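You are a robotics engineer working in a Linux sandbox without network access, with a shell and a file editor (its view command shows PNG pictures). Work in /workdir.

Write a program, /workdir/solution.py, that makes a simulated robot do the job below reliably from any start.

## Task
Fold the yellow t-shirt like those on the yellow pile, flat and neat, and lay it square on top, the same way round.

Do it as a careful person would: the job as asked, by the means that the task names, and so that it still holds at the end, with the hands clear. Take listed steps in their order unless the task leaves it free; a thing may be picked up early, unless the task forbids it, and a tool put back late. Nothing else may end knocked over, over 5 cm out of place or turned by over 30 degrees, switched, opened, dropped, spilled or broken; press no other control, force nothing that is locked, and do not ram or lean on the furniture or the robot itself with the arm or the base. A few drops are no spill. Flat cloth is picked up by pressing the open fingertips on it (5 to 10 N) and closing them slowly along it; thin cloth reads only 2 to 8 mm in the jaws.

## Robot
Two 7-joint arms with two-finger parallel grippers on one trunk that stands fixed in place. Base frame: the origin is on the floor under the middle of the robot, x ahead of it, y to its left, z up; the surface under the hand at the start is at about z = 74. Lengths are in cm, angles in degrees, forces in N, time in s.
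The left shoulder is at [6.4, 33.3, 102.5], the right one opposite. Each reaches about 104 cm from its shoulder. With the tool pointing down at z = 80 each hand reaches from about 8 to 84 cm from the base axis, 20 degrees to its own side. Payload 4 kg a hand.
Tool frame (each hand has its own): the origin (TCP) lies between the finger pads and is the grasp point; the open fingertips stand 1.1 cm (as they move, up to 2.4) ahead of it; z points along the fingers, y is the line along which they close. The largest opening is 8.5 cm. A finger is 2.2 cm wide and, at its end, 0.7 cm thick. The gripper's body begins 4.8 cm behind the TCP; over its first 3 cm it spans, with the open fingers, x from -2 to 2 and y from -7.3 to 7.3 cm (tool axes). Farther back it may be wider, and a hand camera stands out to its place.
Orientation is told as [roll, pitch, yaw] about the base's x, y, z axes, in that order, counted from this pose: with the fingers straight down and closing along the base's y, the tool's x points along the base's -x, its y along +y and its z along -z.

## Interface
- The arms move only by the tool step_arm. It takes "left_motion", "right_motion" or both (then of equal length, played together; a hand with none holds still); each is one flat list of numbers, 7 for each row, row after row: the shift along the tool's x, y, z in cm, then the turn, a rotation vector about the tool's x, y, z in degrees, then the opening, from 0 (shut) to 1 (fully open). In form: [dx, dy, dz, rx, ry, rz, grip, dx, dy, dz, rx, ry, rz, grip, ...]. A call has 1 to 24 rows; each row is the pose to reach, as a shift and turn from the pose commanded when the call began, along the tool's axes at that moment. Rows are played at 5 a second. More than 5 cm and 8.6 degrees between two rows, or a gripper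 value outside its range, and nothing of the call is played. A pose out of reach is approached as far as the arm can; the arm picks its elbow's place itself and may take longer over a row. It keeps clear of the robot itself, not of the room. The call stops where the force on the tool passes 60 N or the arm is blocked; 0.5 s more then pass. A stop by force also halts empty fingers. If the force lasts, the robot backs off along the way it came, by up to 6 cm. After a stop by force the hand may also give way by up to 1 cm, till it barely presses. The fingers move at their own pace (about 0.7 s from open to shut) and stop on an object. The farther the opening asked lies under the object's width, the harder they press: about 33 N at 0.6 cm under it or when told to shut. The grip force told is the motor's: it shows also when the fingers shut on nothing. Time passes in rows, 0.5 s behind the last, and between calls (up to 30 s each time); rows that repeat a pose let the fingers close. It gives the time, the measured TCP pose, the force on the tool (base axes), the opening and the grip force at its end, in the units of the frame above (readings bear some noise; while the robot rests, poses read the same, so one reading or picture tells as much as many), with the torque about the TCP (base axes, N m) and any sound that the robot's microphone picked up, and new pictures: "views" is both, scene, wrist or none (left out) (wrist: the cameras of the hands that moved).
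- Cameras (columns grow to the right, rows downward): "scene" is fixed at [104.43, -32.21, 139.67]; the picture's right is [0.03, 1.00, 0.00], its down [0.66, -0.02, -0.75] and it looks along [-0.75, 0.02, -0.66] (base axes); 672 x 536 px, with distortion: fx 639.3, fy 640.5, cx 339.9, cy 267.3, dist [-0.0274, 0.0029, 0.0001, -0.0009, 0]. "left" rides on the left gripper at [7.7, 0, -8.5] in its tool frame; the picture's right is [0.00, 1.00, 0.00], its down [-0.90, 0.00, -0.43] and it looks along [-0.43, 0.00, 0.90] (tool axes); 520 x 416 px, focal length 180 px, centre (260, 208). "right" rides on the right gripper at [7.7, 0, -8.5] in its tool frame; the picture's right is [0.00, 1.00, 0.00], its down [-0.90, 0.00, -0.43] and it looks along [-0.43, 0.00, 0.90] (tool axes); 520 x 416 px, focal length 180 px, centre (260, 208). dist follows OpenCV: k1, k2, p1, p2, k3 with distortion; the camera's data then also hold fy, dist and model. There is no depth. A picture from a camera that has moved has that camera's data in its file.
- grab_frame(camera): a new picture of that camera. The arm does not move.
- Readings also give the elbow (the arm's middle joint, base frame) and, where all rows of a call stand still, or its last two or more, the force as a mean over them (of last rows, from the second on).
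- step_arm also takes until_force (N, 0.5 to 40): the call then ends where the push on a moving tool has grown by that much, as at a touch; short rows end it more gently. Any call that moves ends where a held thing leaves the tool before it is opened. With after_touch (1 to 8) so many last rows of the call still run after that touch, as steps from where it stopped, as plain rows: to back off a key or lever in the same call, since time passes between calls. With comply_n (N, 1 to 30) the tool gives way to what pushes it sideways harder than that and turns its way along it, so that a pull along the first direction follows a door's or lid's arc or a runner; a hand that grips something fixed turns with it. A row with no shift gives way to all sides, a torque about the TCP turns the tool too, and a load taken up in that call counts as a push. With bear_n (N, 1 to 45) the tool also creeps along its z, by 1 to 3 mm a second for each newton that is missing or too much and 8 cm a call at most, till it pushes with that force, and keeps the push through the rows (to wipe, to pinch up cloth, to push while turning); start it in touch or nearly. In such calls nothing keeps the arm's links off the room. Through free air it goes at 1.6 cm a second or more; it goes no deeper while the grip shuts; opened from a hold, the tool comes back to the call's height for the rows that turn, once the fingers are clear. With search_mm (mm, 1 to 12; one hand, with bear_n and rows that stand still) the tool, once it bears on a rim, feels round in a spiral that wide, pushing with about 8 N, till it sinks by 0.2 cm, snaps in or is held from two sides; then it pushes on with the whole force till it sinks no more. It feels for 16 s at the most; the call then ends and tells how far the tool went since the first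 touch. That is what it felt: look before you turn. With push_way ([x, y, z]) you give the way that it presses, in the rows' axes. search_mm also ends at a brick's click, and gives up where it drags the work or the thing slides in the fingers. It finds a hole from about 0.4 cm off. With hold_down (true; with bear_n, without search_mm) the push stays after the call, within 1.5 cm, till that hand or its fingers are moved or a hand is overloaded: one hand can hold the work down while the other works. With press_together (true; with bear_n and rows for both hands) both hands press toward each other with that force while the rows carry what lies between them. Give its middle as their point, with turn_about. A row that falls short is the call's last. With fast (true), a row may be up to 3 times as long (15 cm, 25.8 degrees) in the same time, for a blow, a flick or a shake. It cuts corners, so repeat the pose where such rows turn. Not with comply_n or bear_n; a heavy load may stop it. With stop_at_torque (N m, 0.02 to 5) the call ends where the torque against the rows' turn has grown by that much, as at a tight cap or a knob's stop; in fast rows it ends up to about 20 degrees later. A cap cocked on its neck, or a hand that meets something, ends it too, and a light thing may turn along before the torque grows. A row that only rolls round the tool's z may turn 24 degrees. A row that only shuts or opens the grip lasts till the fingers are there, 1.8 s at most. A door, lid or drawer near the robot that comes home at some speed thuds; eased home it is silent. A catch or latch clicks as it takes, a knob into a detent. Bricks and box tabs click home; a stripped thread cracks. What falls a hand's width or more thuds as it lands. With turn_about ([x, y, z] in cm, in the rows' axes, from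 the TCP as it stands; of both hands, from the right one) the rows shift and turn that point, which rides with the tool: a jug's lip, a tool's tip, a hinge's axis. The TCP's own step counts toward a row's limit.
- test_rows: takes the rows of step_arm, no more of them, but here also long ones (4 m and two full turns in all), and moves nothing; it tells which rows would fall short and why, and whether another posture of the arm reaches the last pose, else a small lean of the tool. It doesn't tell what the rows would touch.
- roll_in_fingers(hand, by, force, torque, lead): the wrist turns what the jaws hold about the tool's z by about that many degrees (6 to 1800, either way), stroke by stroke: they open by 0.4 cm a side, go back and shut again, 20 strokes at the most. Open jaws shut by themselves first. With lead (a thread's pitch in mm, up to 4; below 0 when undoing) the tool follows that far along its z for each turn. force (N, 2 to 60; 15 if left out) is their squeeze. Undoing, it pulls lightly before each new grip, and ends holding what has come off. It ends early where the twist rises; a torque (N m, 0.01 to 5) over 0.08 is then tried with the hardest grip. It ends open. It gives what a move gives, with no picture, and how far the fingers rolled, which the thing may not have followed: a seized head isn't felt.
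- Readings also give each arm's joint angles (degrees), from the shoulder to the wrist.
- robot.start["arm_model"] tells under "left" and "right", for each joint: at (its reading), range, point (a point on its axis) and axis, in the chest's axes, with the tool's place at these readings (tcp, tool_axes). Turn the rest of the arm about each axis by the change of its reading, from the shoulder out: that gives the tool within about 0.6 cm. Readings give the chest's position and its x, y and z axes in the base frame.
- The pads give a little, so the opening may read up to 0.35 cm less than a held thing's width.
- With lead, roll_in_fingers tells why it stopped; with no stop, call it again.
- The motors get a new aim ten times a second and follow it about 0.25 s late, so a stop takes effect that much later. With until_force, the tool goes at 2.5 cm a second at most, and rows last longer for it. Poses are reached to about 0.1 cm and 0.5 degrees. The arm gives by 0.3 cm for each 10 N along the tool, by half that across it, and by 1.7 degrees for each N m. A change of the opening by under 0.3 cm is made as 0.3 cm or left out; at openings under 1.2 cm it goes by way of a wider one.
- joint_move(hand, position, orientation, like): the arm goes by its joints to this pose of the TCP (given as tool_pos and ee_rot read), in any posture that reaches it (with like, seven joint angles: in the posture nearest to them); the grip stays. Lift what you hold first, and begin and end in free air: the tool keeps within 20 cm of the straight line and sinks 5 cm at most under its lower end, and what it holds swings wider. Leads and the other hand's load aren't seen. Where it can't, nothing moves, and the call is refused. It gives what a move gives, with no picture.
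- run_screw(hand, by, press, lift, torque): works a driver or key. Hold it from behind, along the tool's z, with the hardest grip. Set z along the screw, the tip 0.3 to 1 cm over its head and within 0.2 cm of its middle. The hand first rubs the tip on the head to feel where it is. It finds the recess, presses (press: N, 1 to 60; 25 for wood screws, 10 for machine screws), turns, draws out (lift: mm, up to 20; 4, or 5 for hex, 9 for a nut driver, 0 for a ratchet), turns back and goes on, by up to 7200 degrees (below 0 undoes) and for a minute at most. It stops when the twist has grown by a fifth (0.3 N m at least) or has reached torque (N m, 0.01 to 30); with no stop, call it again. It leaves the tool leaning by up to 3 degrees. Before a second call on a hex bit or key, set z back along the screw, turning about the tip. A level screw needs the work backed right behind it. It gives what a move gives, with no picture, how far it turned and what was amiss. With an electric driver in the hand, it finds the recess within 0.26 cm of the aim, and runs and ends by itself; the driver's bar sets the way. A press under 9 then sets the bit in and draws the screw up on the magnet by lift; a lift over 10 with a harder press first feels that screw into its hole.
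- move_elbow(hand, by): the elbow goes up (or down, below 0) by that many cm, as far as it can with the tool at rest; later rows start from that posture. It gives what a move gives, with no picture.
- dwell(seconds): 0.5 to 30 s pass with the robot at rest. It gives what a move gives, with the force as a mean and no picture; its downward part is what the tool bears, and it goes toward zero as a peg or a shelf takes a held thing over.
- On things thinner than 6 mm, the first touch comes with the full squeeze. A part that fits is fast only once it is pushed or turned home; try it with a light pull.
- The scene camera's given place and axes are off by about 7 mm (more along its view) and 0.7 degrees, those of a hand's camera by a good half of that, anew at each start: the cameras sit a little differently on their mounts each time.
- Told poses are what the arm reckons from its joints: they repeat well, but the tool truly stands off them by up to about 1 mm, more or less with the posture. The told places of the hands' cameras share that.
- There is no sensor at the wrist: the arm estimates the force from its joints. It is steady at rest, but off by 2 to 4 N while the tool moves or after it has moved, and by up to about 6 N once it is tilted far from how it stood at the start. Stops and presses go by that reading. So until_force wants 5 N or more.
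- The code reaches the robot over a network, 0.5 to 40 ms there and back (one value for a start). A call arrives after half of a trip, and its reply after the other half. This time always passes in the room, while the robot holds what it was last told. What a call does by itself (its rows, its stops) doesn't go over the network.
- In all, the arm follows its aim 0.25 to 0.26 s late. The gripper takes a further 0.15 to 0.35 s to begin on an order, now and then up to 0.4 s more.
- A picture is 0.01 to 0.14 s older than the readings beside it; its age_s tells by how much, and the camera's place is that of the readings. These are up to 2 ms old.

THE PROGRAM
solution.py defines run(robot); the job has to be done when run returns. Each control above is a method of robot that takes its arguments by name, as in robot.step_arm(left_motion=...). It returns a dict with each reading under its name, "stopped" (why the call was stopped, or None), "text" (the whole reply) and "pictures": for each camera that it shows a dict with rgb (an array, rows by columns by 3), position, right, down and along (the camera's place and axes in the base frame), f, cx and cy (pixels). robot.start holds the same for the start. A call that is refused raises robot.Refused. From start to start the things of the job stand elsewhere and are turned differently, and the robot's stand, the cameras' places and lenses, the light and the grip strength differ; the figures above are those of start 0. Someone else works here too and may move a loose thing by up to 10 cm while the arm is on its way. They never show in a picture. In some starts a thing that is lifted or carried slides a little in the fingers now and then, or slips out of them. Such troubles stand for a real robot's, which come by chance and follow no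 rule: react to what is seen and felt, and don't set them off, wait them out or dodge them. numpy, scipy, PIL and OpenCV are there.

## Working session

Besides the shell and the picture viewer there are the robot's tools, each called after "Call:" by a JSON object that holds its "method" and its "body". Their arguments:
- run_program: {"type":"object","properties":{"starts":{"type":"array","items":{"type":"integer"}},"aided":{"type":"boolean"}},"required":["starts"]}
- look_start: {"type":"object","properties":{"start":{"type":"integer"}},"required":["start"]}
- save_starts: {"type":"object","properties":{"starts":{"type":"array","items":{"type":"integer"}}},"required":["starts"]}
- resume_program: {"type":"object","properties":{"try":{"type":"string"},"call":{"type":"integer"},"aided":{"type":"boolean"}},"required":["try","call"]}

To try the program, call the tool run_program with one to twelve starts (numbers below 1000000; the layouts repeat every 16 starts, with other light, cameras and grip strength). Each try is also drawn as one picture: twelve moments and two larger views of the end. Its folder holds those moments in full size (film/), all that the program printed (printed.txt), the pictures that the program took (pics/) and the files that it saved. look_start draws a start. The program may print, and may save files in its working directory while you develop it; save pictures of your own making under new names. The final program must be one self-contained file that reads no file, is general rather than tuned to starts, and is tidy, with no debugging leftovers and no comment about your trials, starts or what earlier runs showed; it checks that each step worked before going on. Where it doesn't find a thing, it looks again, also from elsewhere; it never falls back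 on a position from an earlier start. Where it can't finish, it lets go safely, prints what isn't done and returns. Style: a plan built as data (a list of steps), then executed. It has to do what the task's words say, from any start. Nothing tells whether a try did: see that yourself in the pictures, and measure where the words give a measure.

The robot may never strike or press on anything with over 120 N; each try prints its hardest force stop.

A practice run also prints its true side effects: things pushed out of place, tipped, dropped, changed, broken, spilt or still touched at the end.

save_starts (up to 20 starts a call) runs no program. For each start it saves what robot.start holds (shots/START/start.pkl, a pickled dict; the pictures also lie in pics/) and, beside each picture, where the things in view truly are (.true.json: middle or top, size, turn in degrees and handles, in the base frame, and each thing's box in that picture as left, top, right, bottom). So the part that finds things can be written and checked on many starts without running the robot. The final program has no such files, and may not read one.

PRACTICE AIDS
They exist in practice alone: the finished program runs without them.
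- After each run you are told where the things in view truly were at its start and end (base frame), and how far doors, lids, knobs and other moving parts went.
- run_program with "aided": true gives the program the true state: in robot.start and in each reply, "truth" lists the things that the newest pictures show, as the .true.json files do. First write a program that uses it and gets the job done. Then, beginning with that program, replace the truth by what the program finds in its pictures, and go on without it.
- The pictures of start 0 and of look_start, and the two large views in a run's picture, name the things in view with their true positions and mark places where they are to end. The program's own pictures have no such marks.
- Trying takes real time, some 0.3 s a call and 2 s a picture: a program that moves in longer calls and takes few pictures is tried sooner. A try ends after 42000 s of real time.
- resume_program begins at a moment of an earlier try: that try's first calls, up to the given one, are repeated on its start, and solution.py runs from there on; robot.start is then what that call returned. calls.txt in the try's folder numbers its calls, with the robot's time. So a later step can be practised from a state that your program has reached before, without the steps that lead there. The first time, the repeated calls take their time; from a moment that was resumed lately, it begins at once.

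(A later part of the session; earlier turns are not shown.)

View /workdir/pics/sheet0.png

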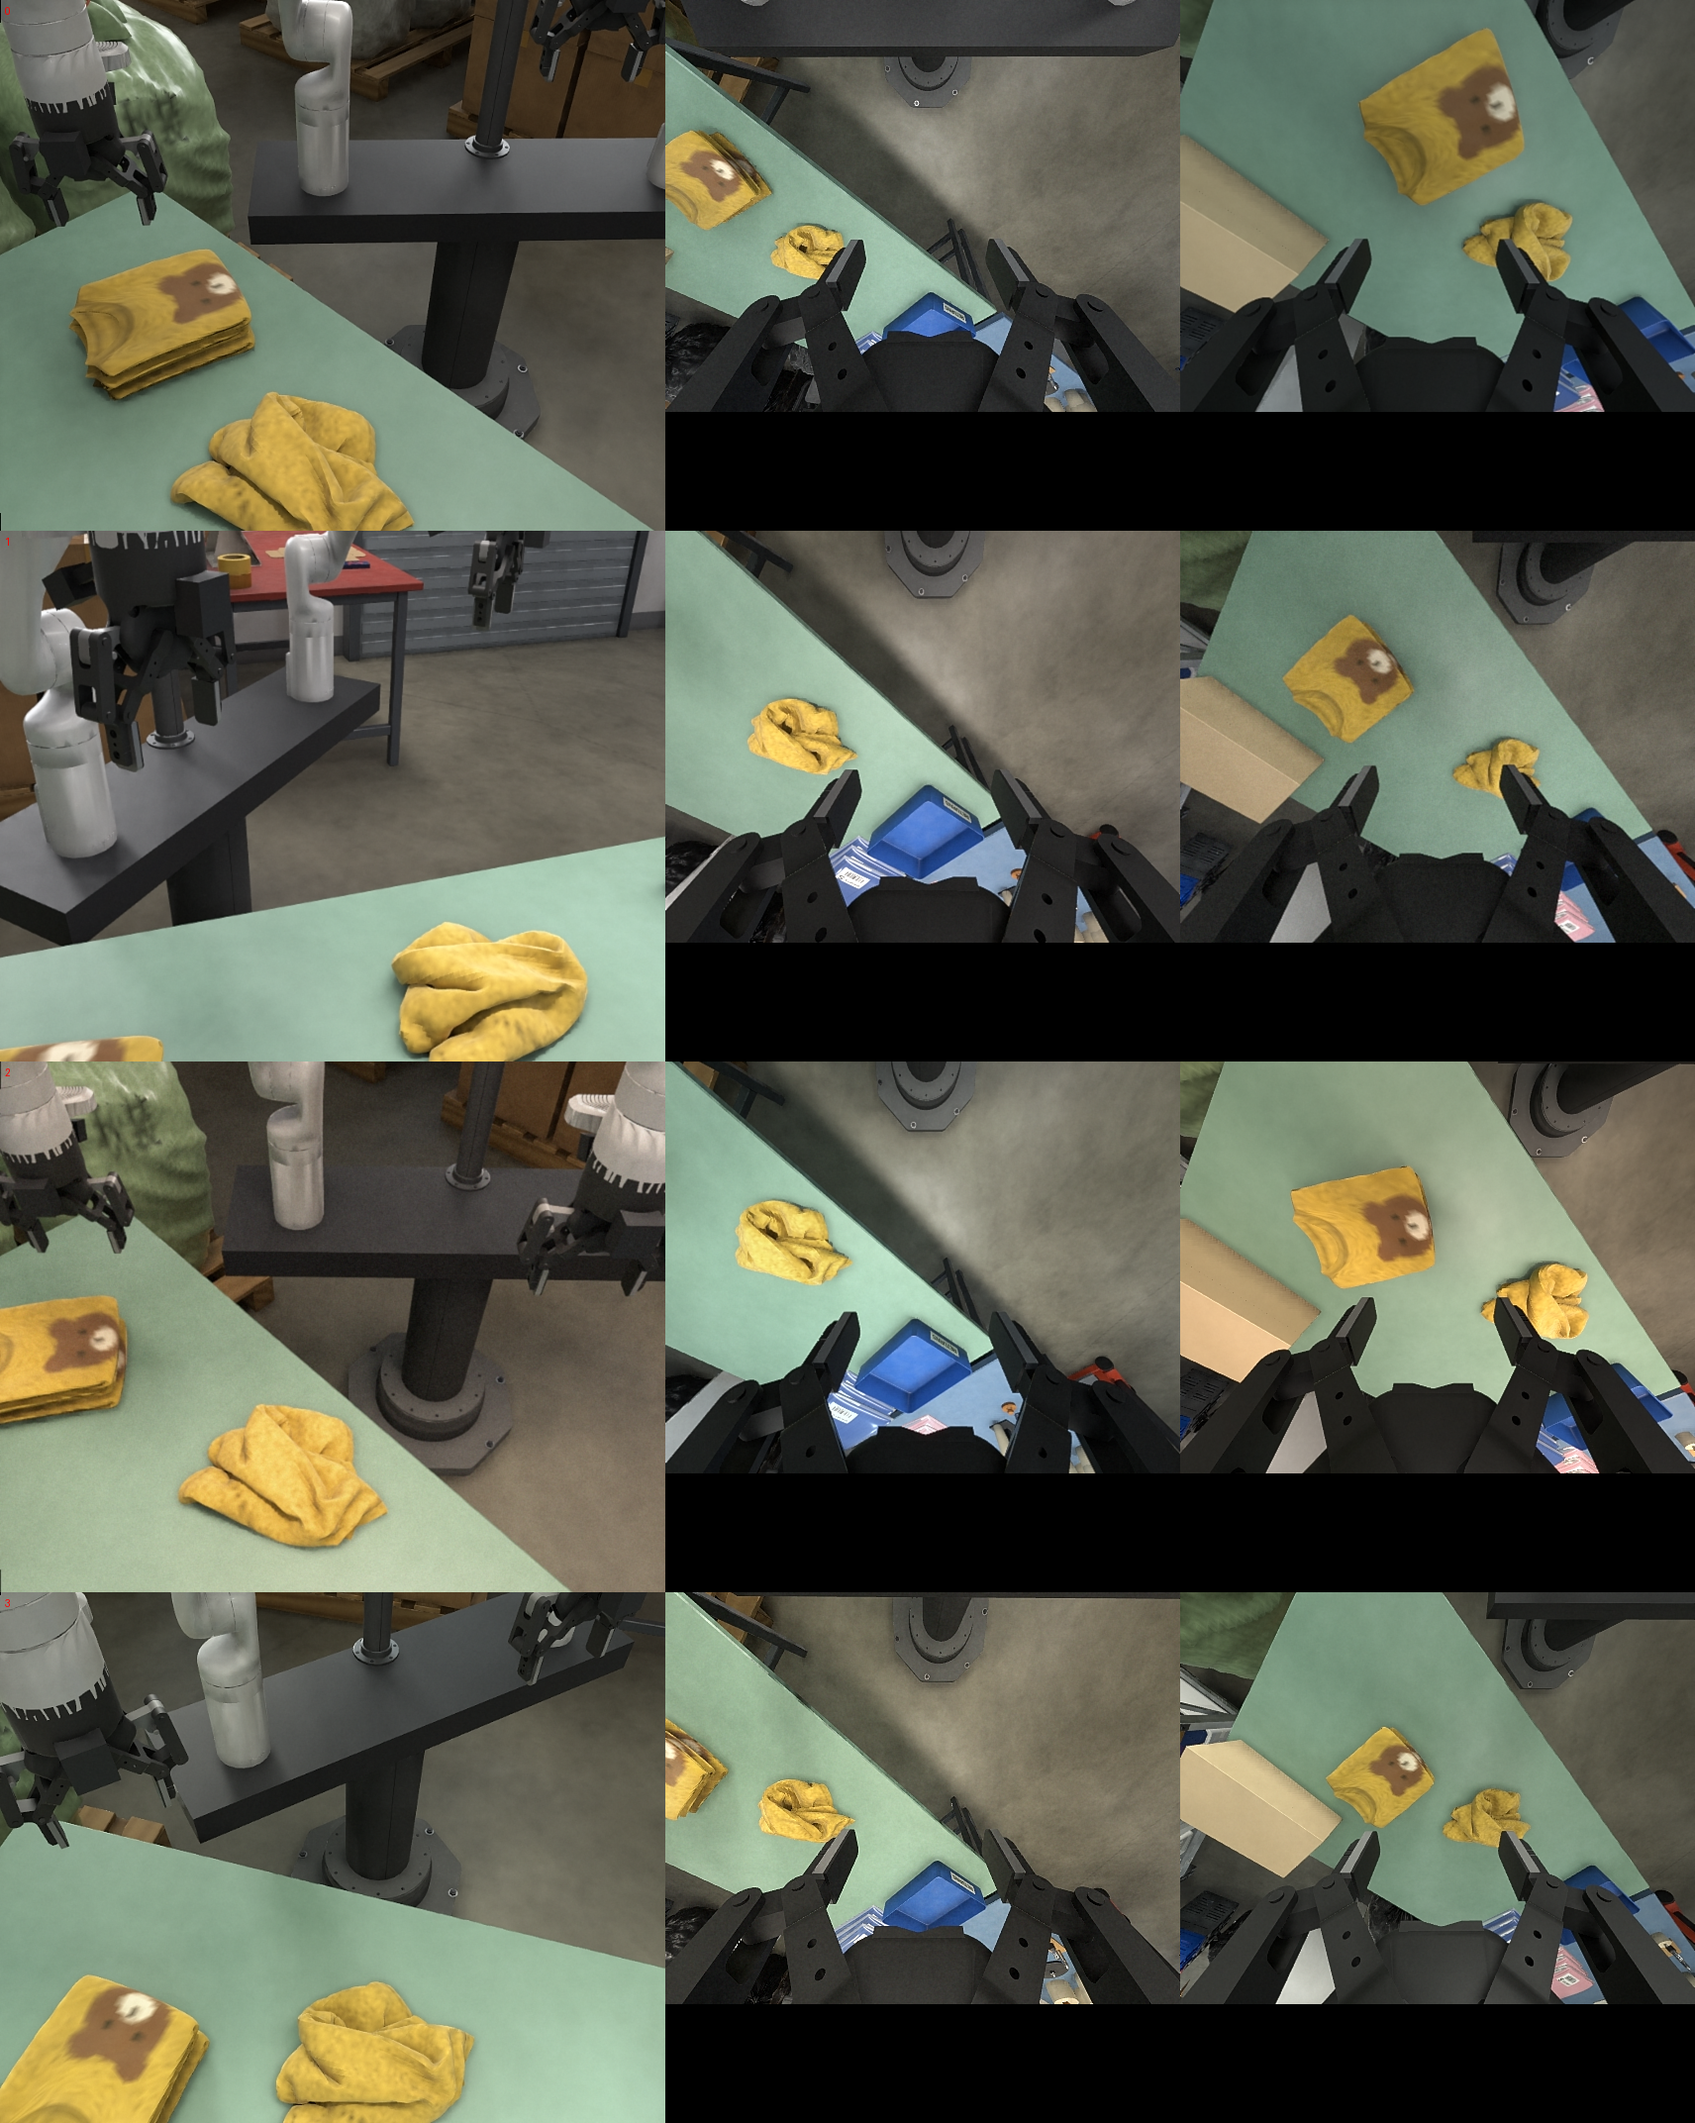

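View /workdir/pics/sheet1.png

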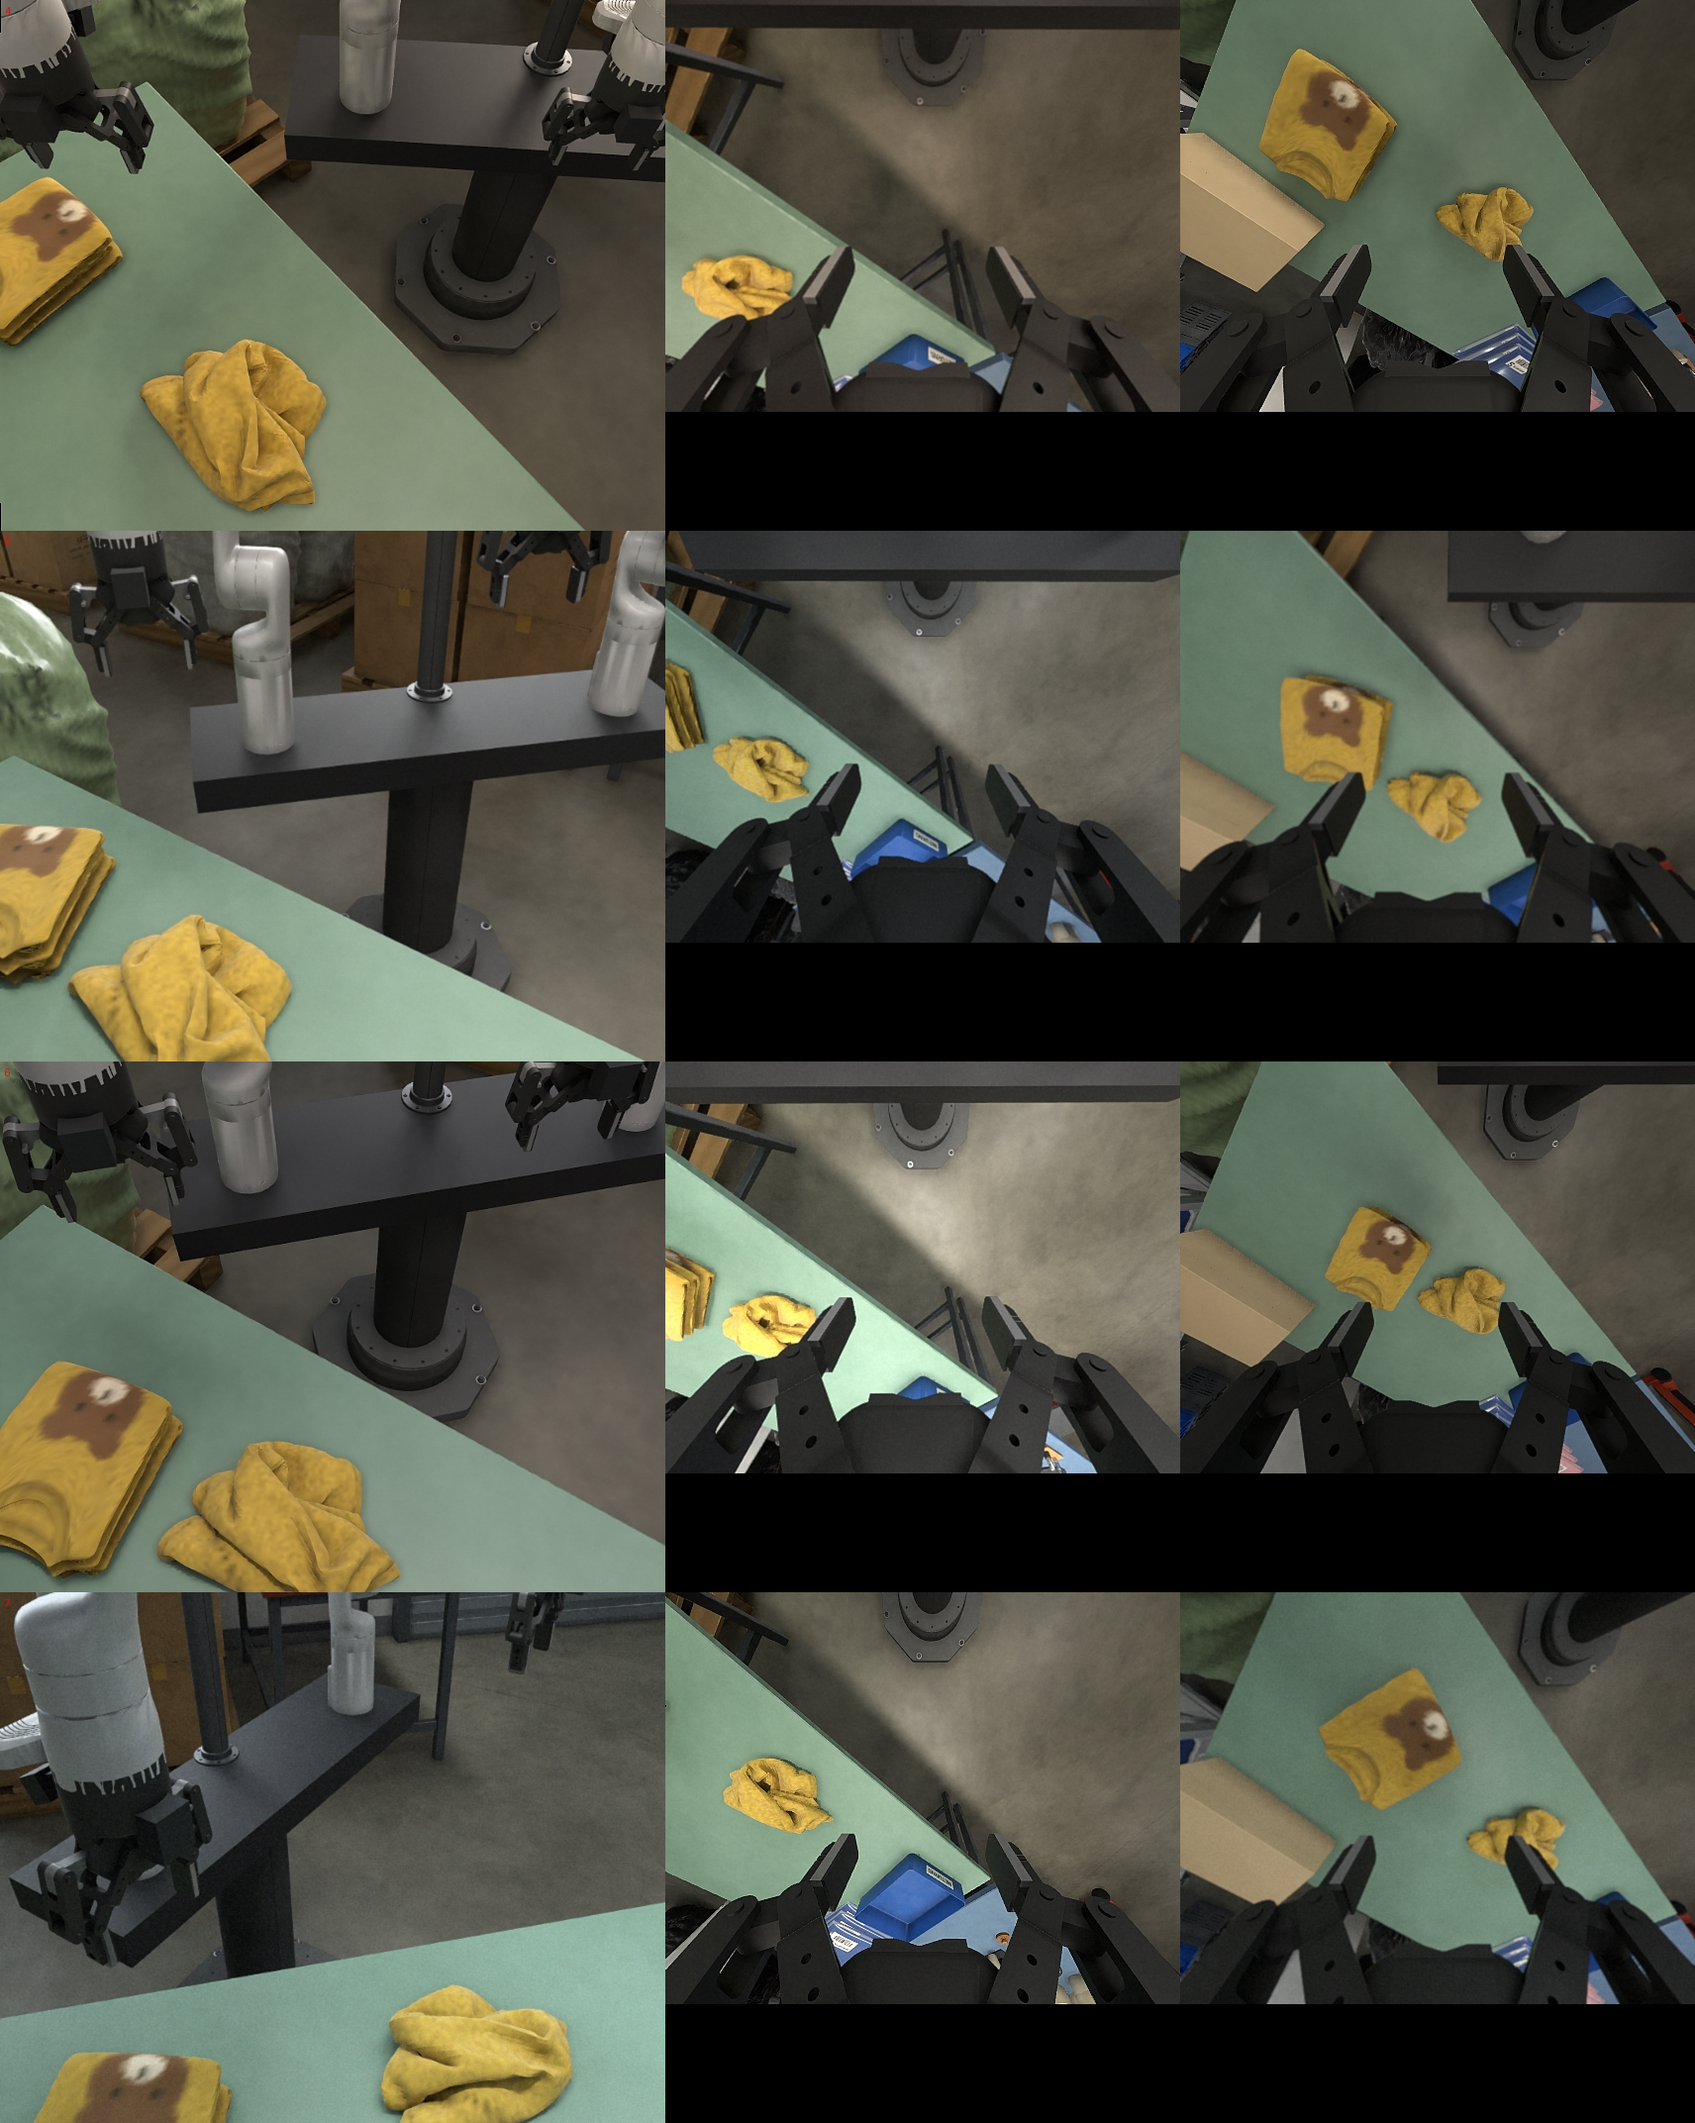

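View /workdir/pics/sheet2.png

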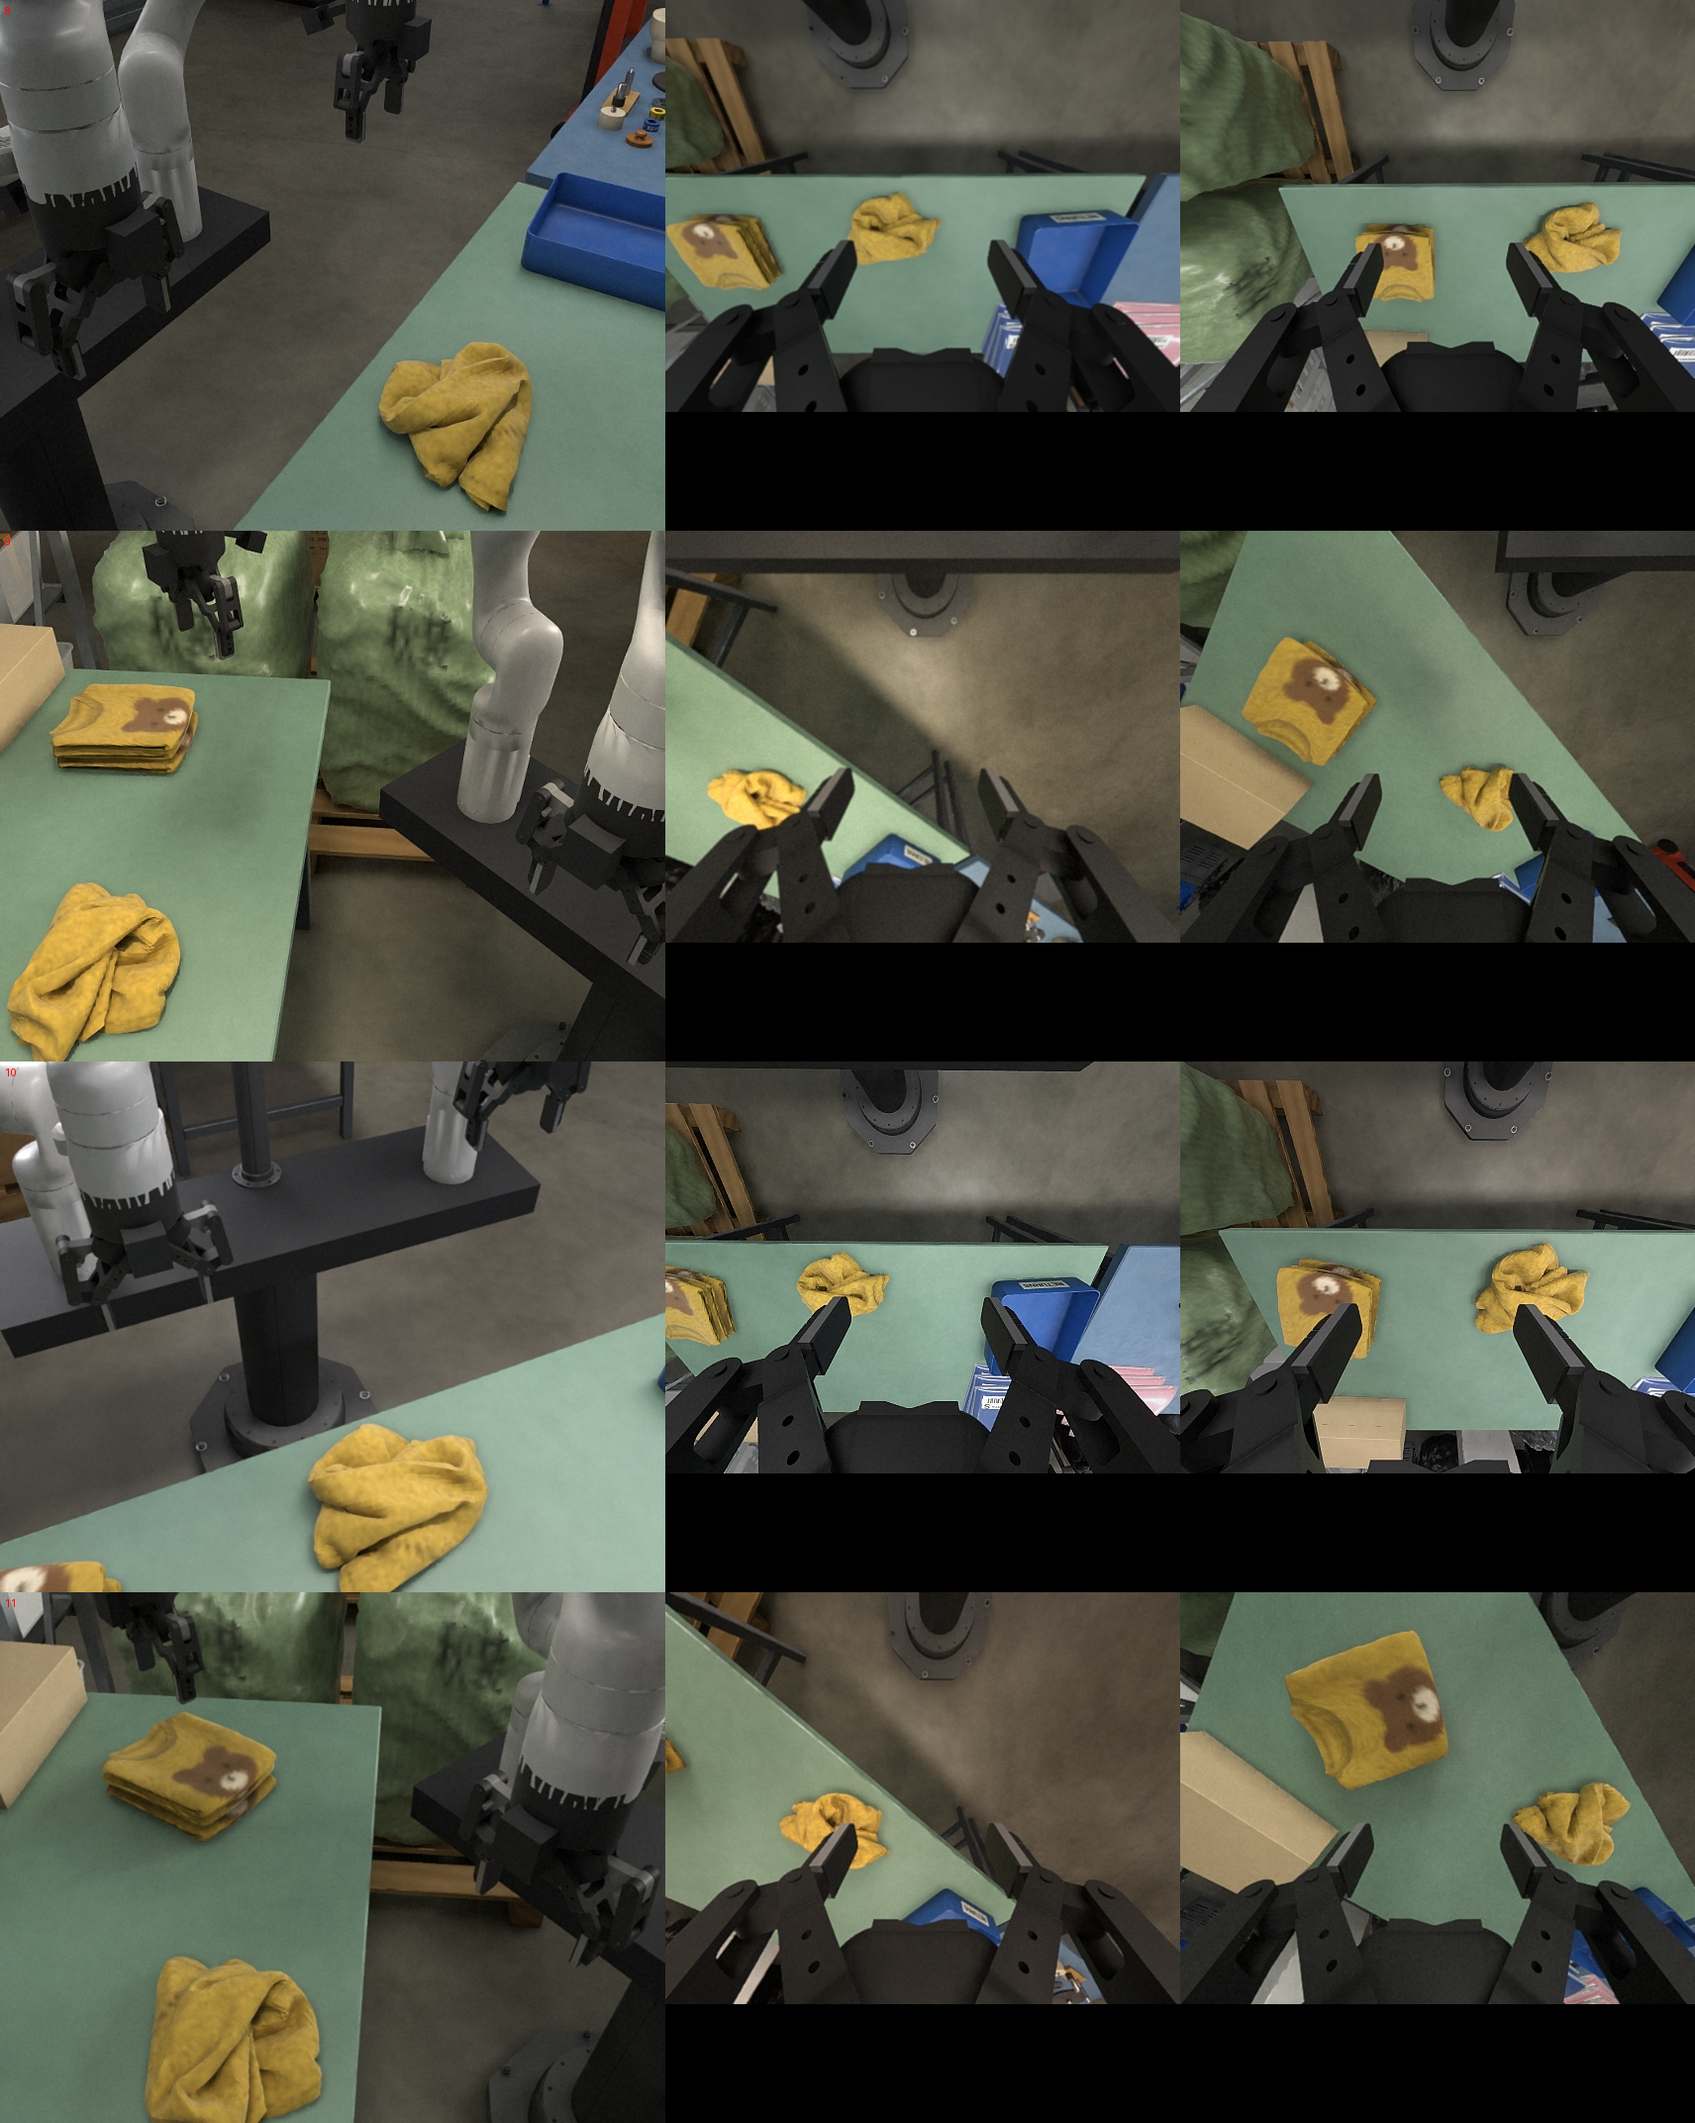

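View /workdir/pics/sheet3.png

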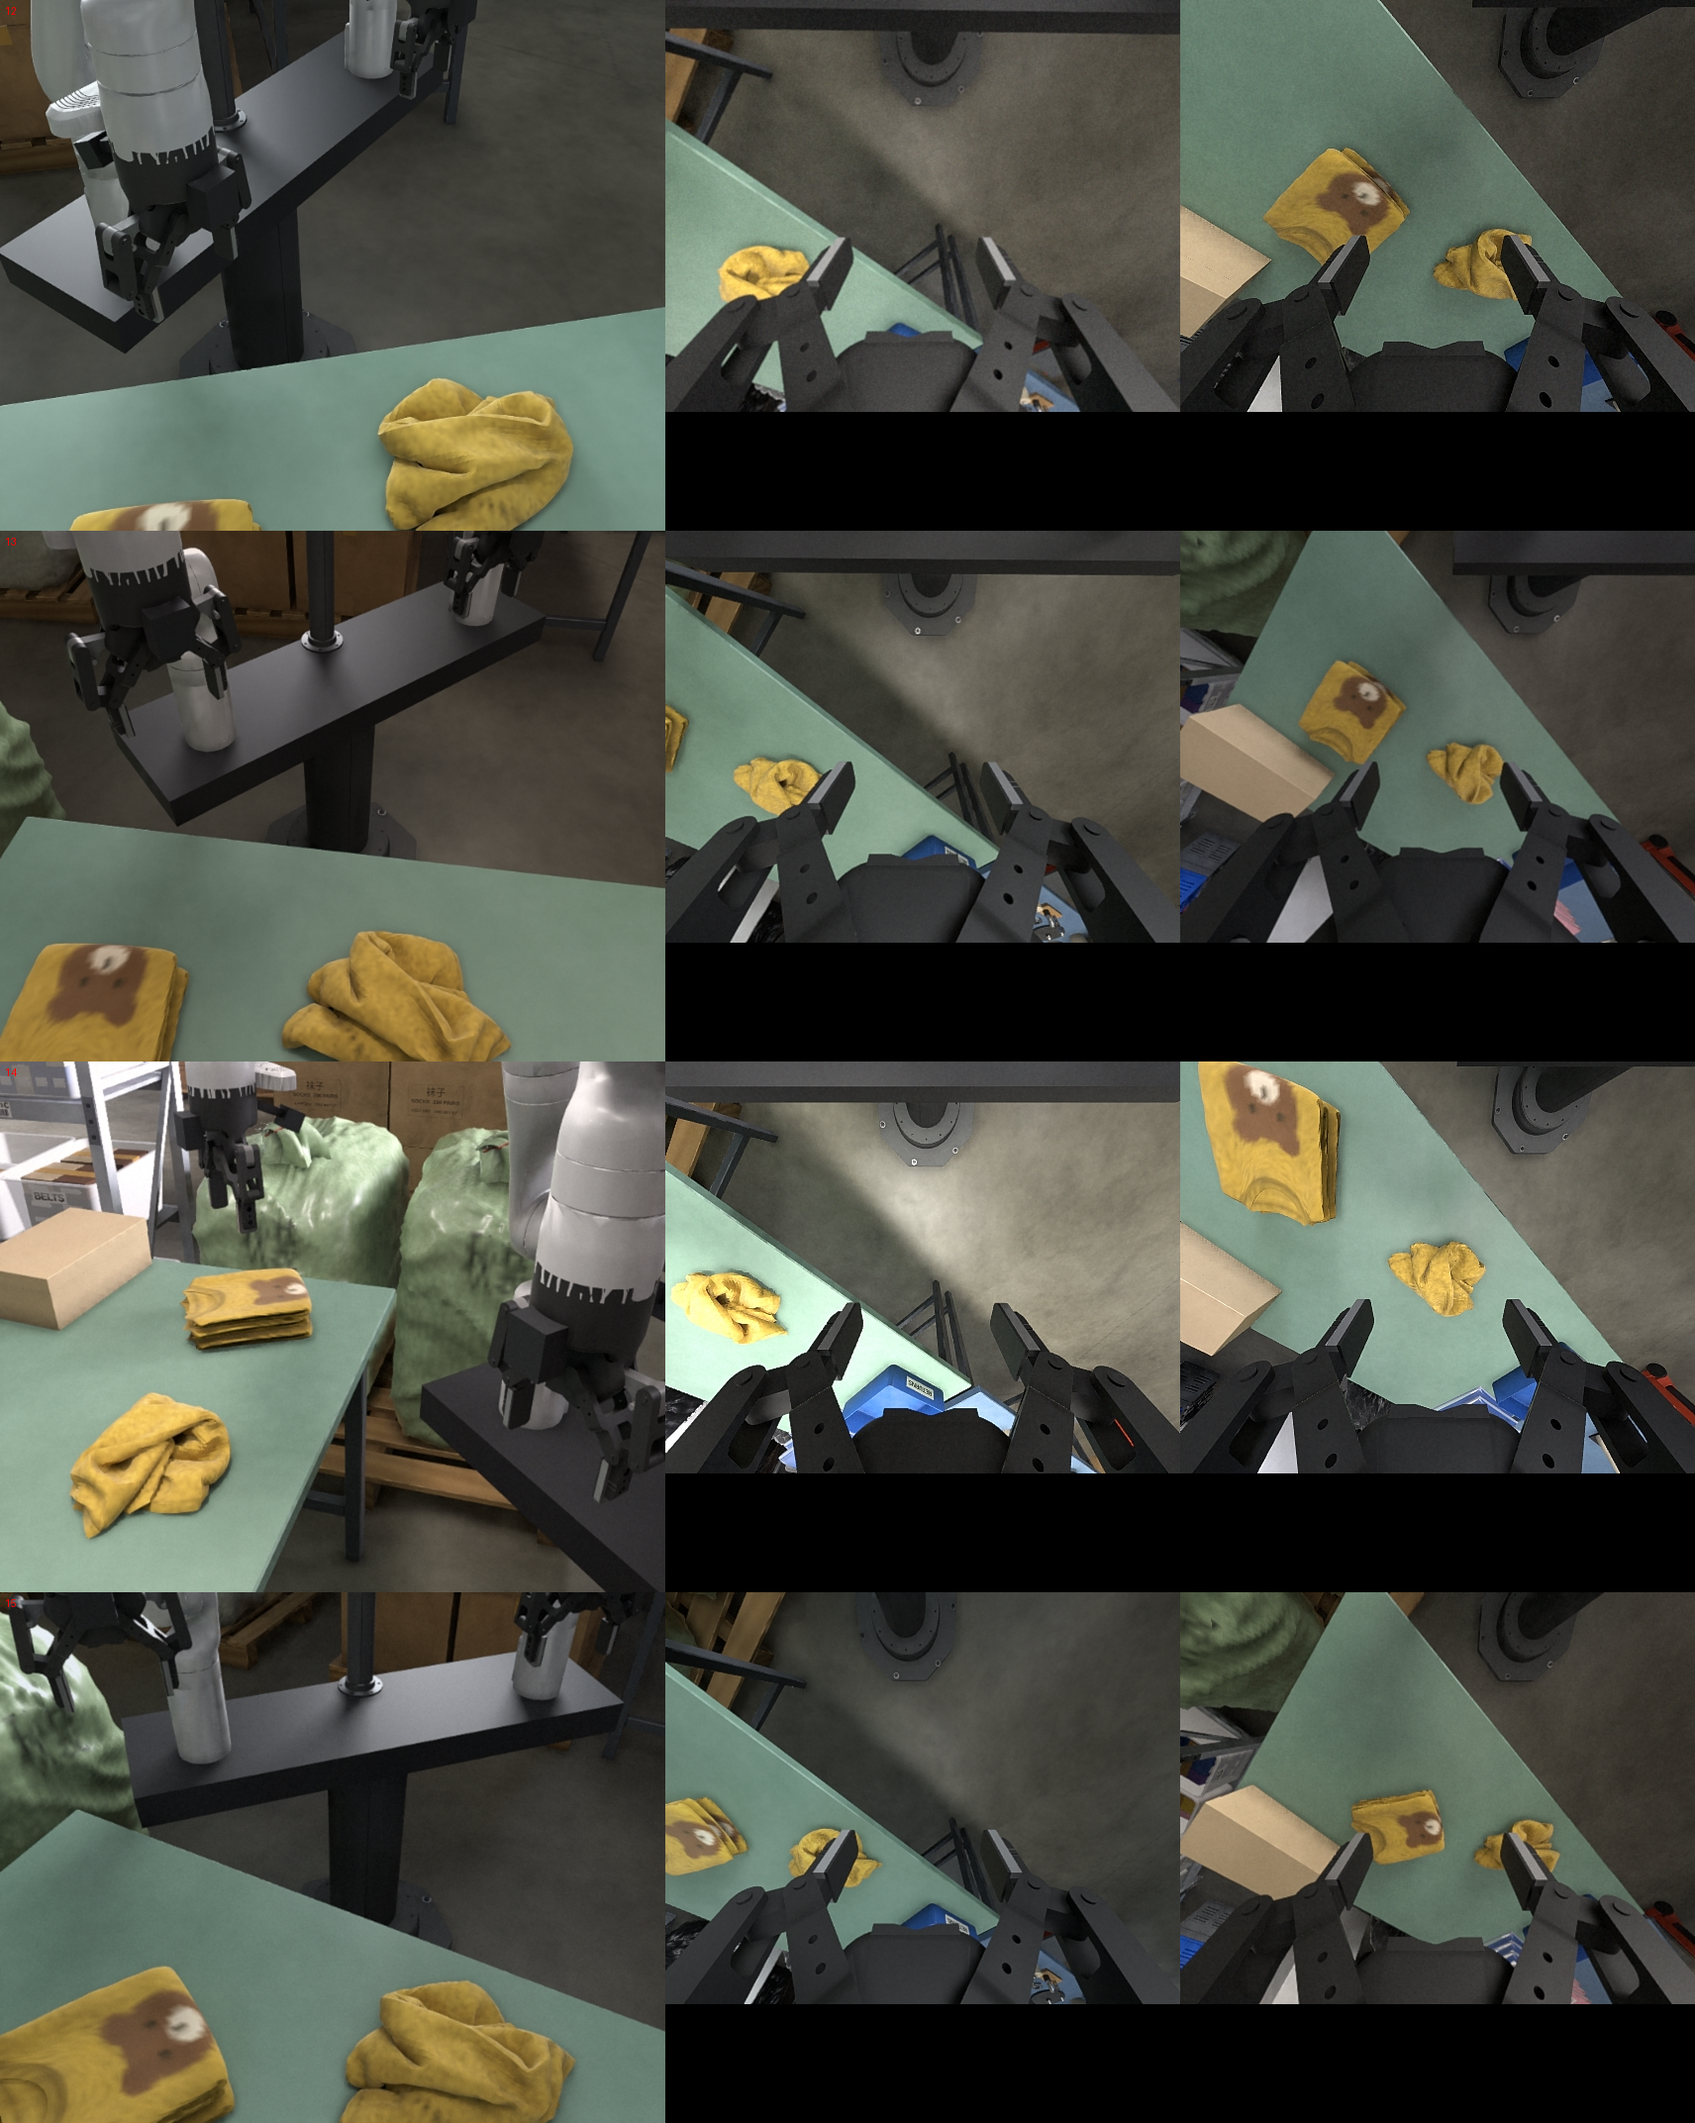

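```bash
cd /workdir; python3 - <<'E'
import json,pickle
for s in range(16):
    seen={}
    for c in ['scene','left','right']:
        for t in json.load(open(f'shots/{s}/pics/000_{c}.true.json'))['things']:
            t.pop('box',None); seen[json.dumps(t)]=t
    d=pickle.load(open(f'shots/{s}/start.pkl','rb'))
    print('==',s,d['left_tool_pos'],d['right_tool_pos'],d['chest position'],d['pictures']['scene']['position'])
    for t in seen.values():
        if 'size' in t: print('  ',t['name'],t['centre'],t['size'],t['yaw'],t.get('foot_top_z'))
        else: print('  ',{k:v for k,v in t.items() if k not in('corners','own_corners')})
E
```

```text
== 0 [37.52, -2.85, 110.27] [49.36, -56.8, 99.84] [-0.01, -0.01, 102.46] [104.43 -32.21 139.67]
   {'name': 'yellow t-shirt', 'centre': [66.6, -37.1, 76.6], 'top_z': 81.3, 'lies_open': 0.24, 'neck': [73.7, -28.0, 74.1]}
   folded yellow t-shirt [43.2, -55.8, 79.2] [18.9, 22.9, 2.1] -153.0 [78.2, 80.2]
   folded yellow t-shirt [43.3, -56.9, 77.1] [18.9, 22.9, 2.1] -152.0 [75.8, 78.3]
   folded yellow t-shirt [43.6, -56.0, 75.0] [18.9, 22.9, 2.1] -155.0 [73.8, 76.2]
== 1 [54.14, -4.59, 106.98] [43.7, -53.3, 107.61] [-0.02, 0.0, 102.48] [ 77.2  -88.83 128.5 ]
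   {'name': 'yellow t-shirt', 'centre': [66.6, -35.8, 76.6], 'top_z': 81.3, 'lies_open': 0.24, 'neck': [73.8, -26.8, 74.1]}
   folded yellow t-shirt [42.7, -72.1, 79.2] [18.9, 22.9, 2.1] -145.0 [78.2, 80.2]
   folded yellow t-shirt [42.7, -72.6, 75.0] [18.9, 22.9, 2.1] -146.0 [73.8, 76.2]
== 2 [54.28, -1.21, 106.8] [42.23, -56.45, 100.12] [-0.02, -0.01, 102.47] [ 97.06 -25.25 151.16]
   {'name': 'yellow t-shirt', 'centre': [59.9, -32.5, 76.6], 'top_z': 81.3, 'lies_open': 0.24, 'neck': [66.1, -22.9, 74.1]}
   folded yellow t-shirt [42.4, -68.7, 79.2] [18.9, 22.9, 2.1] -168.0 [78.2, 80.2]
   folded yellow t-shirt [42.5, -69.3, 77.1] [18.9, 22.9, 2.1] -167.0 [75.8, 78.3]
   folded yellow t-shirt [42.9, -68.6, 75.0] [18.9, 22.9, 2.1] -170.0 [73.8, 76.2]
== 3 [45.1, -8.86, 110.03] [42.75, -56.9, 110.48] [-0.02, -0.01, 102.48] [ 83.27 -57.31 153.54]
   {'name': 'yellow t-shirt', 'centre': [63.3, -42.4, 76.6], 'top_z': 81.3, 'lies_open': 0.24, 'neck': [68.6, -32.2, 74.1]}
   folded yellow t-shirt [50.3, -70.9, 79.2] [18.9, 22.9, 2.1] -141.0 [78.2, 80.2]
   folded yellow t-shirt [50.5, -72.1, 77.1] [18.9, 22.9, 2.1] -140.0 [75.8, 78.3]
   folded yellow t-shirt [50.3, -71.4, 75.0] [18.9, 22.9, 2.1] -143.0 [73.8, 76.2]
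== 4 [37.37, -4.8, 97.5] [49.27, -59.26, 106.72] [-0.01, 0.0, 102.49] [ 88.22 -31.67 154.37]
   {'name': 'yellow t-shirt', 'centre': [65.3, -46.4, 76.6], 'top_z': 81.3, 'lies_open': 0.24, 'neck': [74.9, -40.0, 74.1]}
   folded yellow t-shirt [45.0, -80.5, 79.2] [18.9, 22.9, 2.1] -128.0 [78.2, 80.2]
   folded yellow t-shirt [46.2, -81.0, 77.1] [18.9, 22.9, 2.1] -127.0 [75.8, 78.3]
   folded yellow t-shirt [46.0, -80.3, 75.0] [18.9, 22.9, 2.1] -130.0 [73.8, 76.2]
== 5 [37.41, -3.42, 108.71] [32.23, -48.22, 102.16] [-0.0, -0.01, 102.49] [106.9  -40.29 134.93]
   {'name': 'yellow t-shirt', 'centre': [60.1, -48.2, 76.6], 'top_z': 81.3, 'lies_open': 0.24, 'neck': [70.9, -44.1, 74.1]}
   folded yellow t-shirt [41.3, -68.4, 79.2] [18.9, 22.9, 2.1] -108.0 [78.2, 80.2]
   folded yellow t-shirt [41.8, -69.2, 77.1] [18.9, 22.9, 2.1] -107.0 [75.8, 78.3]
   folded yellow t-shirt [41.4, -68.5, 75.0] [18.9, 22.9, 2.1] -109.0 [73.8, 76.2]
== 6 [37.59, -0.36, 102.74] [42.32, -46.27, 107.82] [0.01, -0.01, 102.49] [ 88.4  -36.   151.36]
   {'name': 'yellow t-shirt', 'centre': [64.0, -38.3, 76.6], 'top_z': 81.3, 'lies_open': 0.24, 'neck': [72.5, -30.5, 74.1]}
   folded yellow t-shirt [51.9, -60.5, 79.2] [18.9, 22.9, 2.1] -124.0 [78.2, 80.2]
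   folded yellow t-shirt [53.1, -61.0, 77.1] [18.9, 22.9, 2.1] -123.0 [75.8, 78.3]
   folded yellow t-shirt [52.9, -60.2, 75.0] [18.9, 22.9, 2.1] -126.0 [73.8, 76.2]
== 7 [54.27, -3.64, 108.37] [43.54, -61.93, 103.85] [0.01, -0.0, 102.49] [ 78.16 -87.12 141.16]
   {'name': 'yellow t-shirt', 'centre': [65.9, -41.1, 76.6], 'top_z': 81.3, 'lies_open': 0.24, 'neck': [74.3, -33.2, 74.1]}
   folded yellow t-shirt [41.8, -70.6, 79.2] [18.9, 22.9, 2.1] -152.0 [78.2, 80.2]
   folded yellow t-shirt [41.8, -71.8, 77.1] [18.9, 22.9, 2.1] -151.0 [75.8, 78.3]
   folded yellow t-shirt [42.1, -70.8, 75.0] [18.9, 22.9, 2.1] -153.0 [73.8, 76.2]
== 8 [45.69, 29.38, 106.57] [44.65, -11.08, 103.58] [-0.01, 0.01, 102.48] [ 80.81 -37.23 140.79]
   {'name': 'yellow t-shirt', 'centre': [64.9, 20.4, 76.6], 'top_z': 81.3, 'lies_open': 0.24, 'neck': [65.6, 31.9, 74.1]}
   folded yellow t-shirt [70.5, -21.8, 79.2] [18.9, 22.9, 2.1] -91.0 [78.2, 80.2]
   folded yellow t-shirt [71.6, -22.0, 77.1] [18.9, 22.9, 2.1] -90.0 [75.8, 78.3]
   folded yellow t-shirt [70.9, -21.7, 75.0] [18.9, 22.9, 2.1] -93.0 [73.8, 76.2]
== 9 [37.58, -1.35, 103.54] [38.18, -56.98, 105.02] [0.0, -0.0, 102.46] [ 75.72  11.33 147.82]
   {'name': 'yellow t-shirt', 'centre': [66.3, -44.6, 76.6], 'top_z': 81.3, 'lies_open': 0.24, 'neck': [76.7, -39.8, 74.1]}
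   folded yellow t-shirt [41.1, -84.2, 79.2] [18.9, 22.9, 2.1] -134.0 [78.2, 80.2]
   folded yellow t-shirt [41.9, -85.1, 77.1] [18.9, 22.9, 2.1] -133.0 [75.8, 78.3]
   folded yellow t-shirt [41.6, -84.3, 75.0] [18.9, 22.9, 2.1] -136.0 [73.8, 76.2]
== 10 [43.36, 15.3, 107.85] [48.03, -25.47, 101.49] [0.01, -0.0, 102.48] [ 96.6  -28.57 148.41]
   {'name': 'yellow t-shirt', 'centre': [63.4, -6.5, 76.6], 'top_z': 81.3, 'lies_open': 0.24, 'neck': [62.7, 5.0, 74.1]}
   folded yellow t-shirt [67.7, -48.5, 79.2] [18.9, 22.9, 2.1] -105.0 [78.2, 80.2]
   folded yellow t-shirt [68.5, -49.4, 77.1] [18.9, 22.9, 2.1] -104.0 [75.8, 78.3]
   folded yellow t-shirt [68.0, -48.6, 75.0] [18.9, 22.9, 2.1] -106.0 [73.8, 76.2]
== 11 [45.51, -7.05, 102.36] [48.37, -57.64, 100.6] [-0.0, -0.01, 102.5] [ 78.76   8.6  142.3 ]
   {'name': 'yellow t-shirt', 'centre': [63.8, -27.7, 76.6], 'top_z': 81.3, 'lies_open': 0.24, 'neck': [72.7, -20.4, 74.1]}
   folded yellow t-shirt [42.6, -68.3, 79.2] [18.9, 22.9, 2.1] -164.0 [78.2, 80.2]
   folded yellow t-shirt [42.8, -68.9, 77.1] [18.9, 22.9, 2.1] -163.0 [75.8, 78.3]
   folded yellow t-shirt [43.1, -68.1, 75.0] [18.9, 22.9, 2.1] -165.0 [73.8, 76.2]
== 12 [37.38, -4.99, 97.49] [40.07, -52.16, 99.55] [0.01, -0.01, 102.48] [ 73.96 -79.81 139.34]
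   {'name': 'yellow t-shirt', 'centre': [64.1, -39.9, 76.6], 'top_z': 81.3, 'lies_open': 0.24, 'neck': [70.2, -30.2, 74.1]}
   folded yellow t-shirt [49.7, -71.1, 79.2] [18.9, 22.9, 2.1] -140.0 [78.2, 80.2]
   folded yellow t-shirt [50.0, -72.2, 77.1] [18.9, 22.9, 2.1] -139.0 [75.8, 78.3]
   folded yellow t-shirt [49.8, -71.5, 75.0] [18.9, 22.9, 2.1] -142.0 [73.8, 76.2]
== 13 [37.5, -3.62, 105.04] [39.34, -49.2, 110.5] [0.01, 0.01, 102.49] [ 83.44 -63.64 145.63]
   {'name': 'yellow t-shirt', 'centre': [64.3, -40.3, 76.6], 'top_z': 81.3, 'lies_open': 0.24, 'neck': [74.9, -36.0, 74.1]}
   folded yellow t-shirt [46.8, -70.9, 79.2] [18.9, 22.9, 2.1] -131.0 [78.2, 80.2]
   folded yellow t-shirt [47.9, -71.6, 77.1] [18.9, 22.9, 2.1] -130.0 [75.8, 78.3]
   folded yellow t-shirt [47.6, -70.9, 75.0] [18.9, 22.9, 2.1] -132.0 [73.8, 76.2]
== 14 [37.57, -1.18, 103.63] [43.69, -49.79, 107.0] [0.0, 0.0, 102.48] [ 70.85  25.61 136.86]
   {'name': 'yellow t-shirt', 'centre': [58.0, -49.2, 76.6], 'top_z': 81.3, 'lies_open': 0.24, 'neck': [68.4, -44.3, 74.1]}
   folded yellow t-shirt [32.3, -78.6, 79.2] [18.9, 22.9, 2.1] -107.0 [78.2, 80.2]
   folded yellow t-shirt [32.9, -79.3, 77.1] [18.9, 22.9, 2.1] -105.0 [75.8, 78.3]
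   folded yellow t-shirt [32.5, -78.7, 75.0] [18.9, 22.9, 2.1] -108.0 [73.8, 76.2]
== 15 [45.47, 7.06, 104.79] [45.78, -42.89, 108.78] [-0.01, 0.01, 102.49] [104.84 -39.95 140.25]
   {'name': 'yellow t-shirt', 'centre': [75.0, -18.7, 76.6], 'top_z': 81.3, 'lies_open': 0.24, 'neck': [80.5, -8.6, 74.1]}
   folded yellow t-shirt [65.9, -53.1, 79.2] [18.9, 22.9, 2.1] -166.0 [78.2, 80.2]
   folded yellow t-shirt [66.0, -53.7, 77.1] [18.9, 22.9, 2.1] -165.0 [75.8, 78.3]
   folded yellow t-shirt [66.4, -53.0, 75.0] [18.9, 22.9, 2.1] -168.0 [73.8, 76.2]
```

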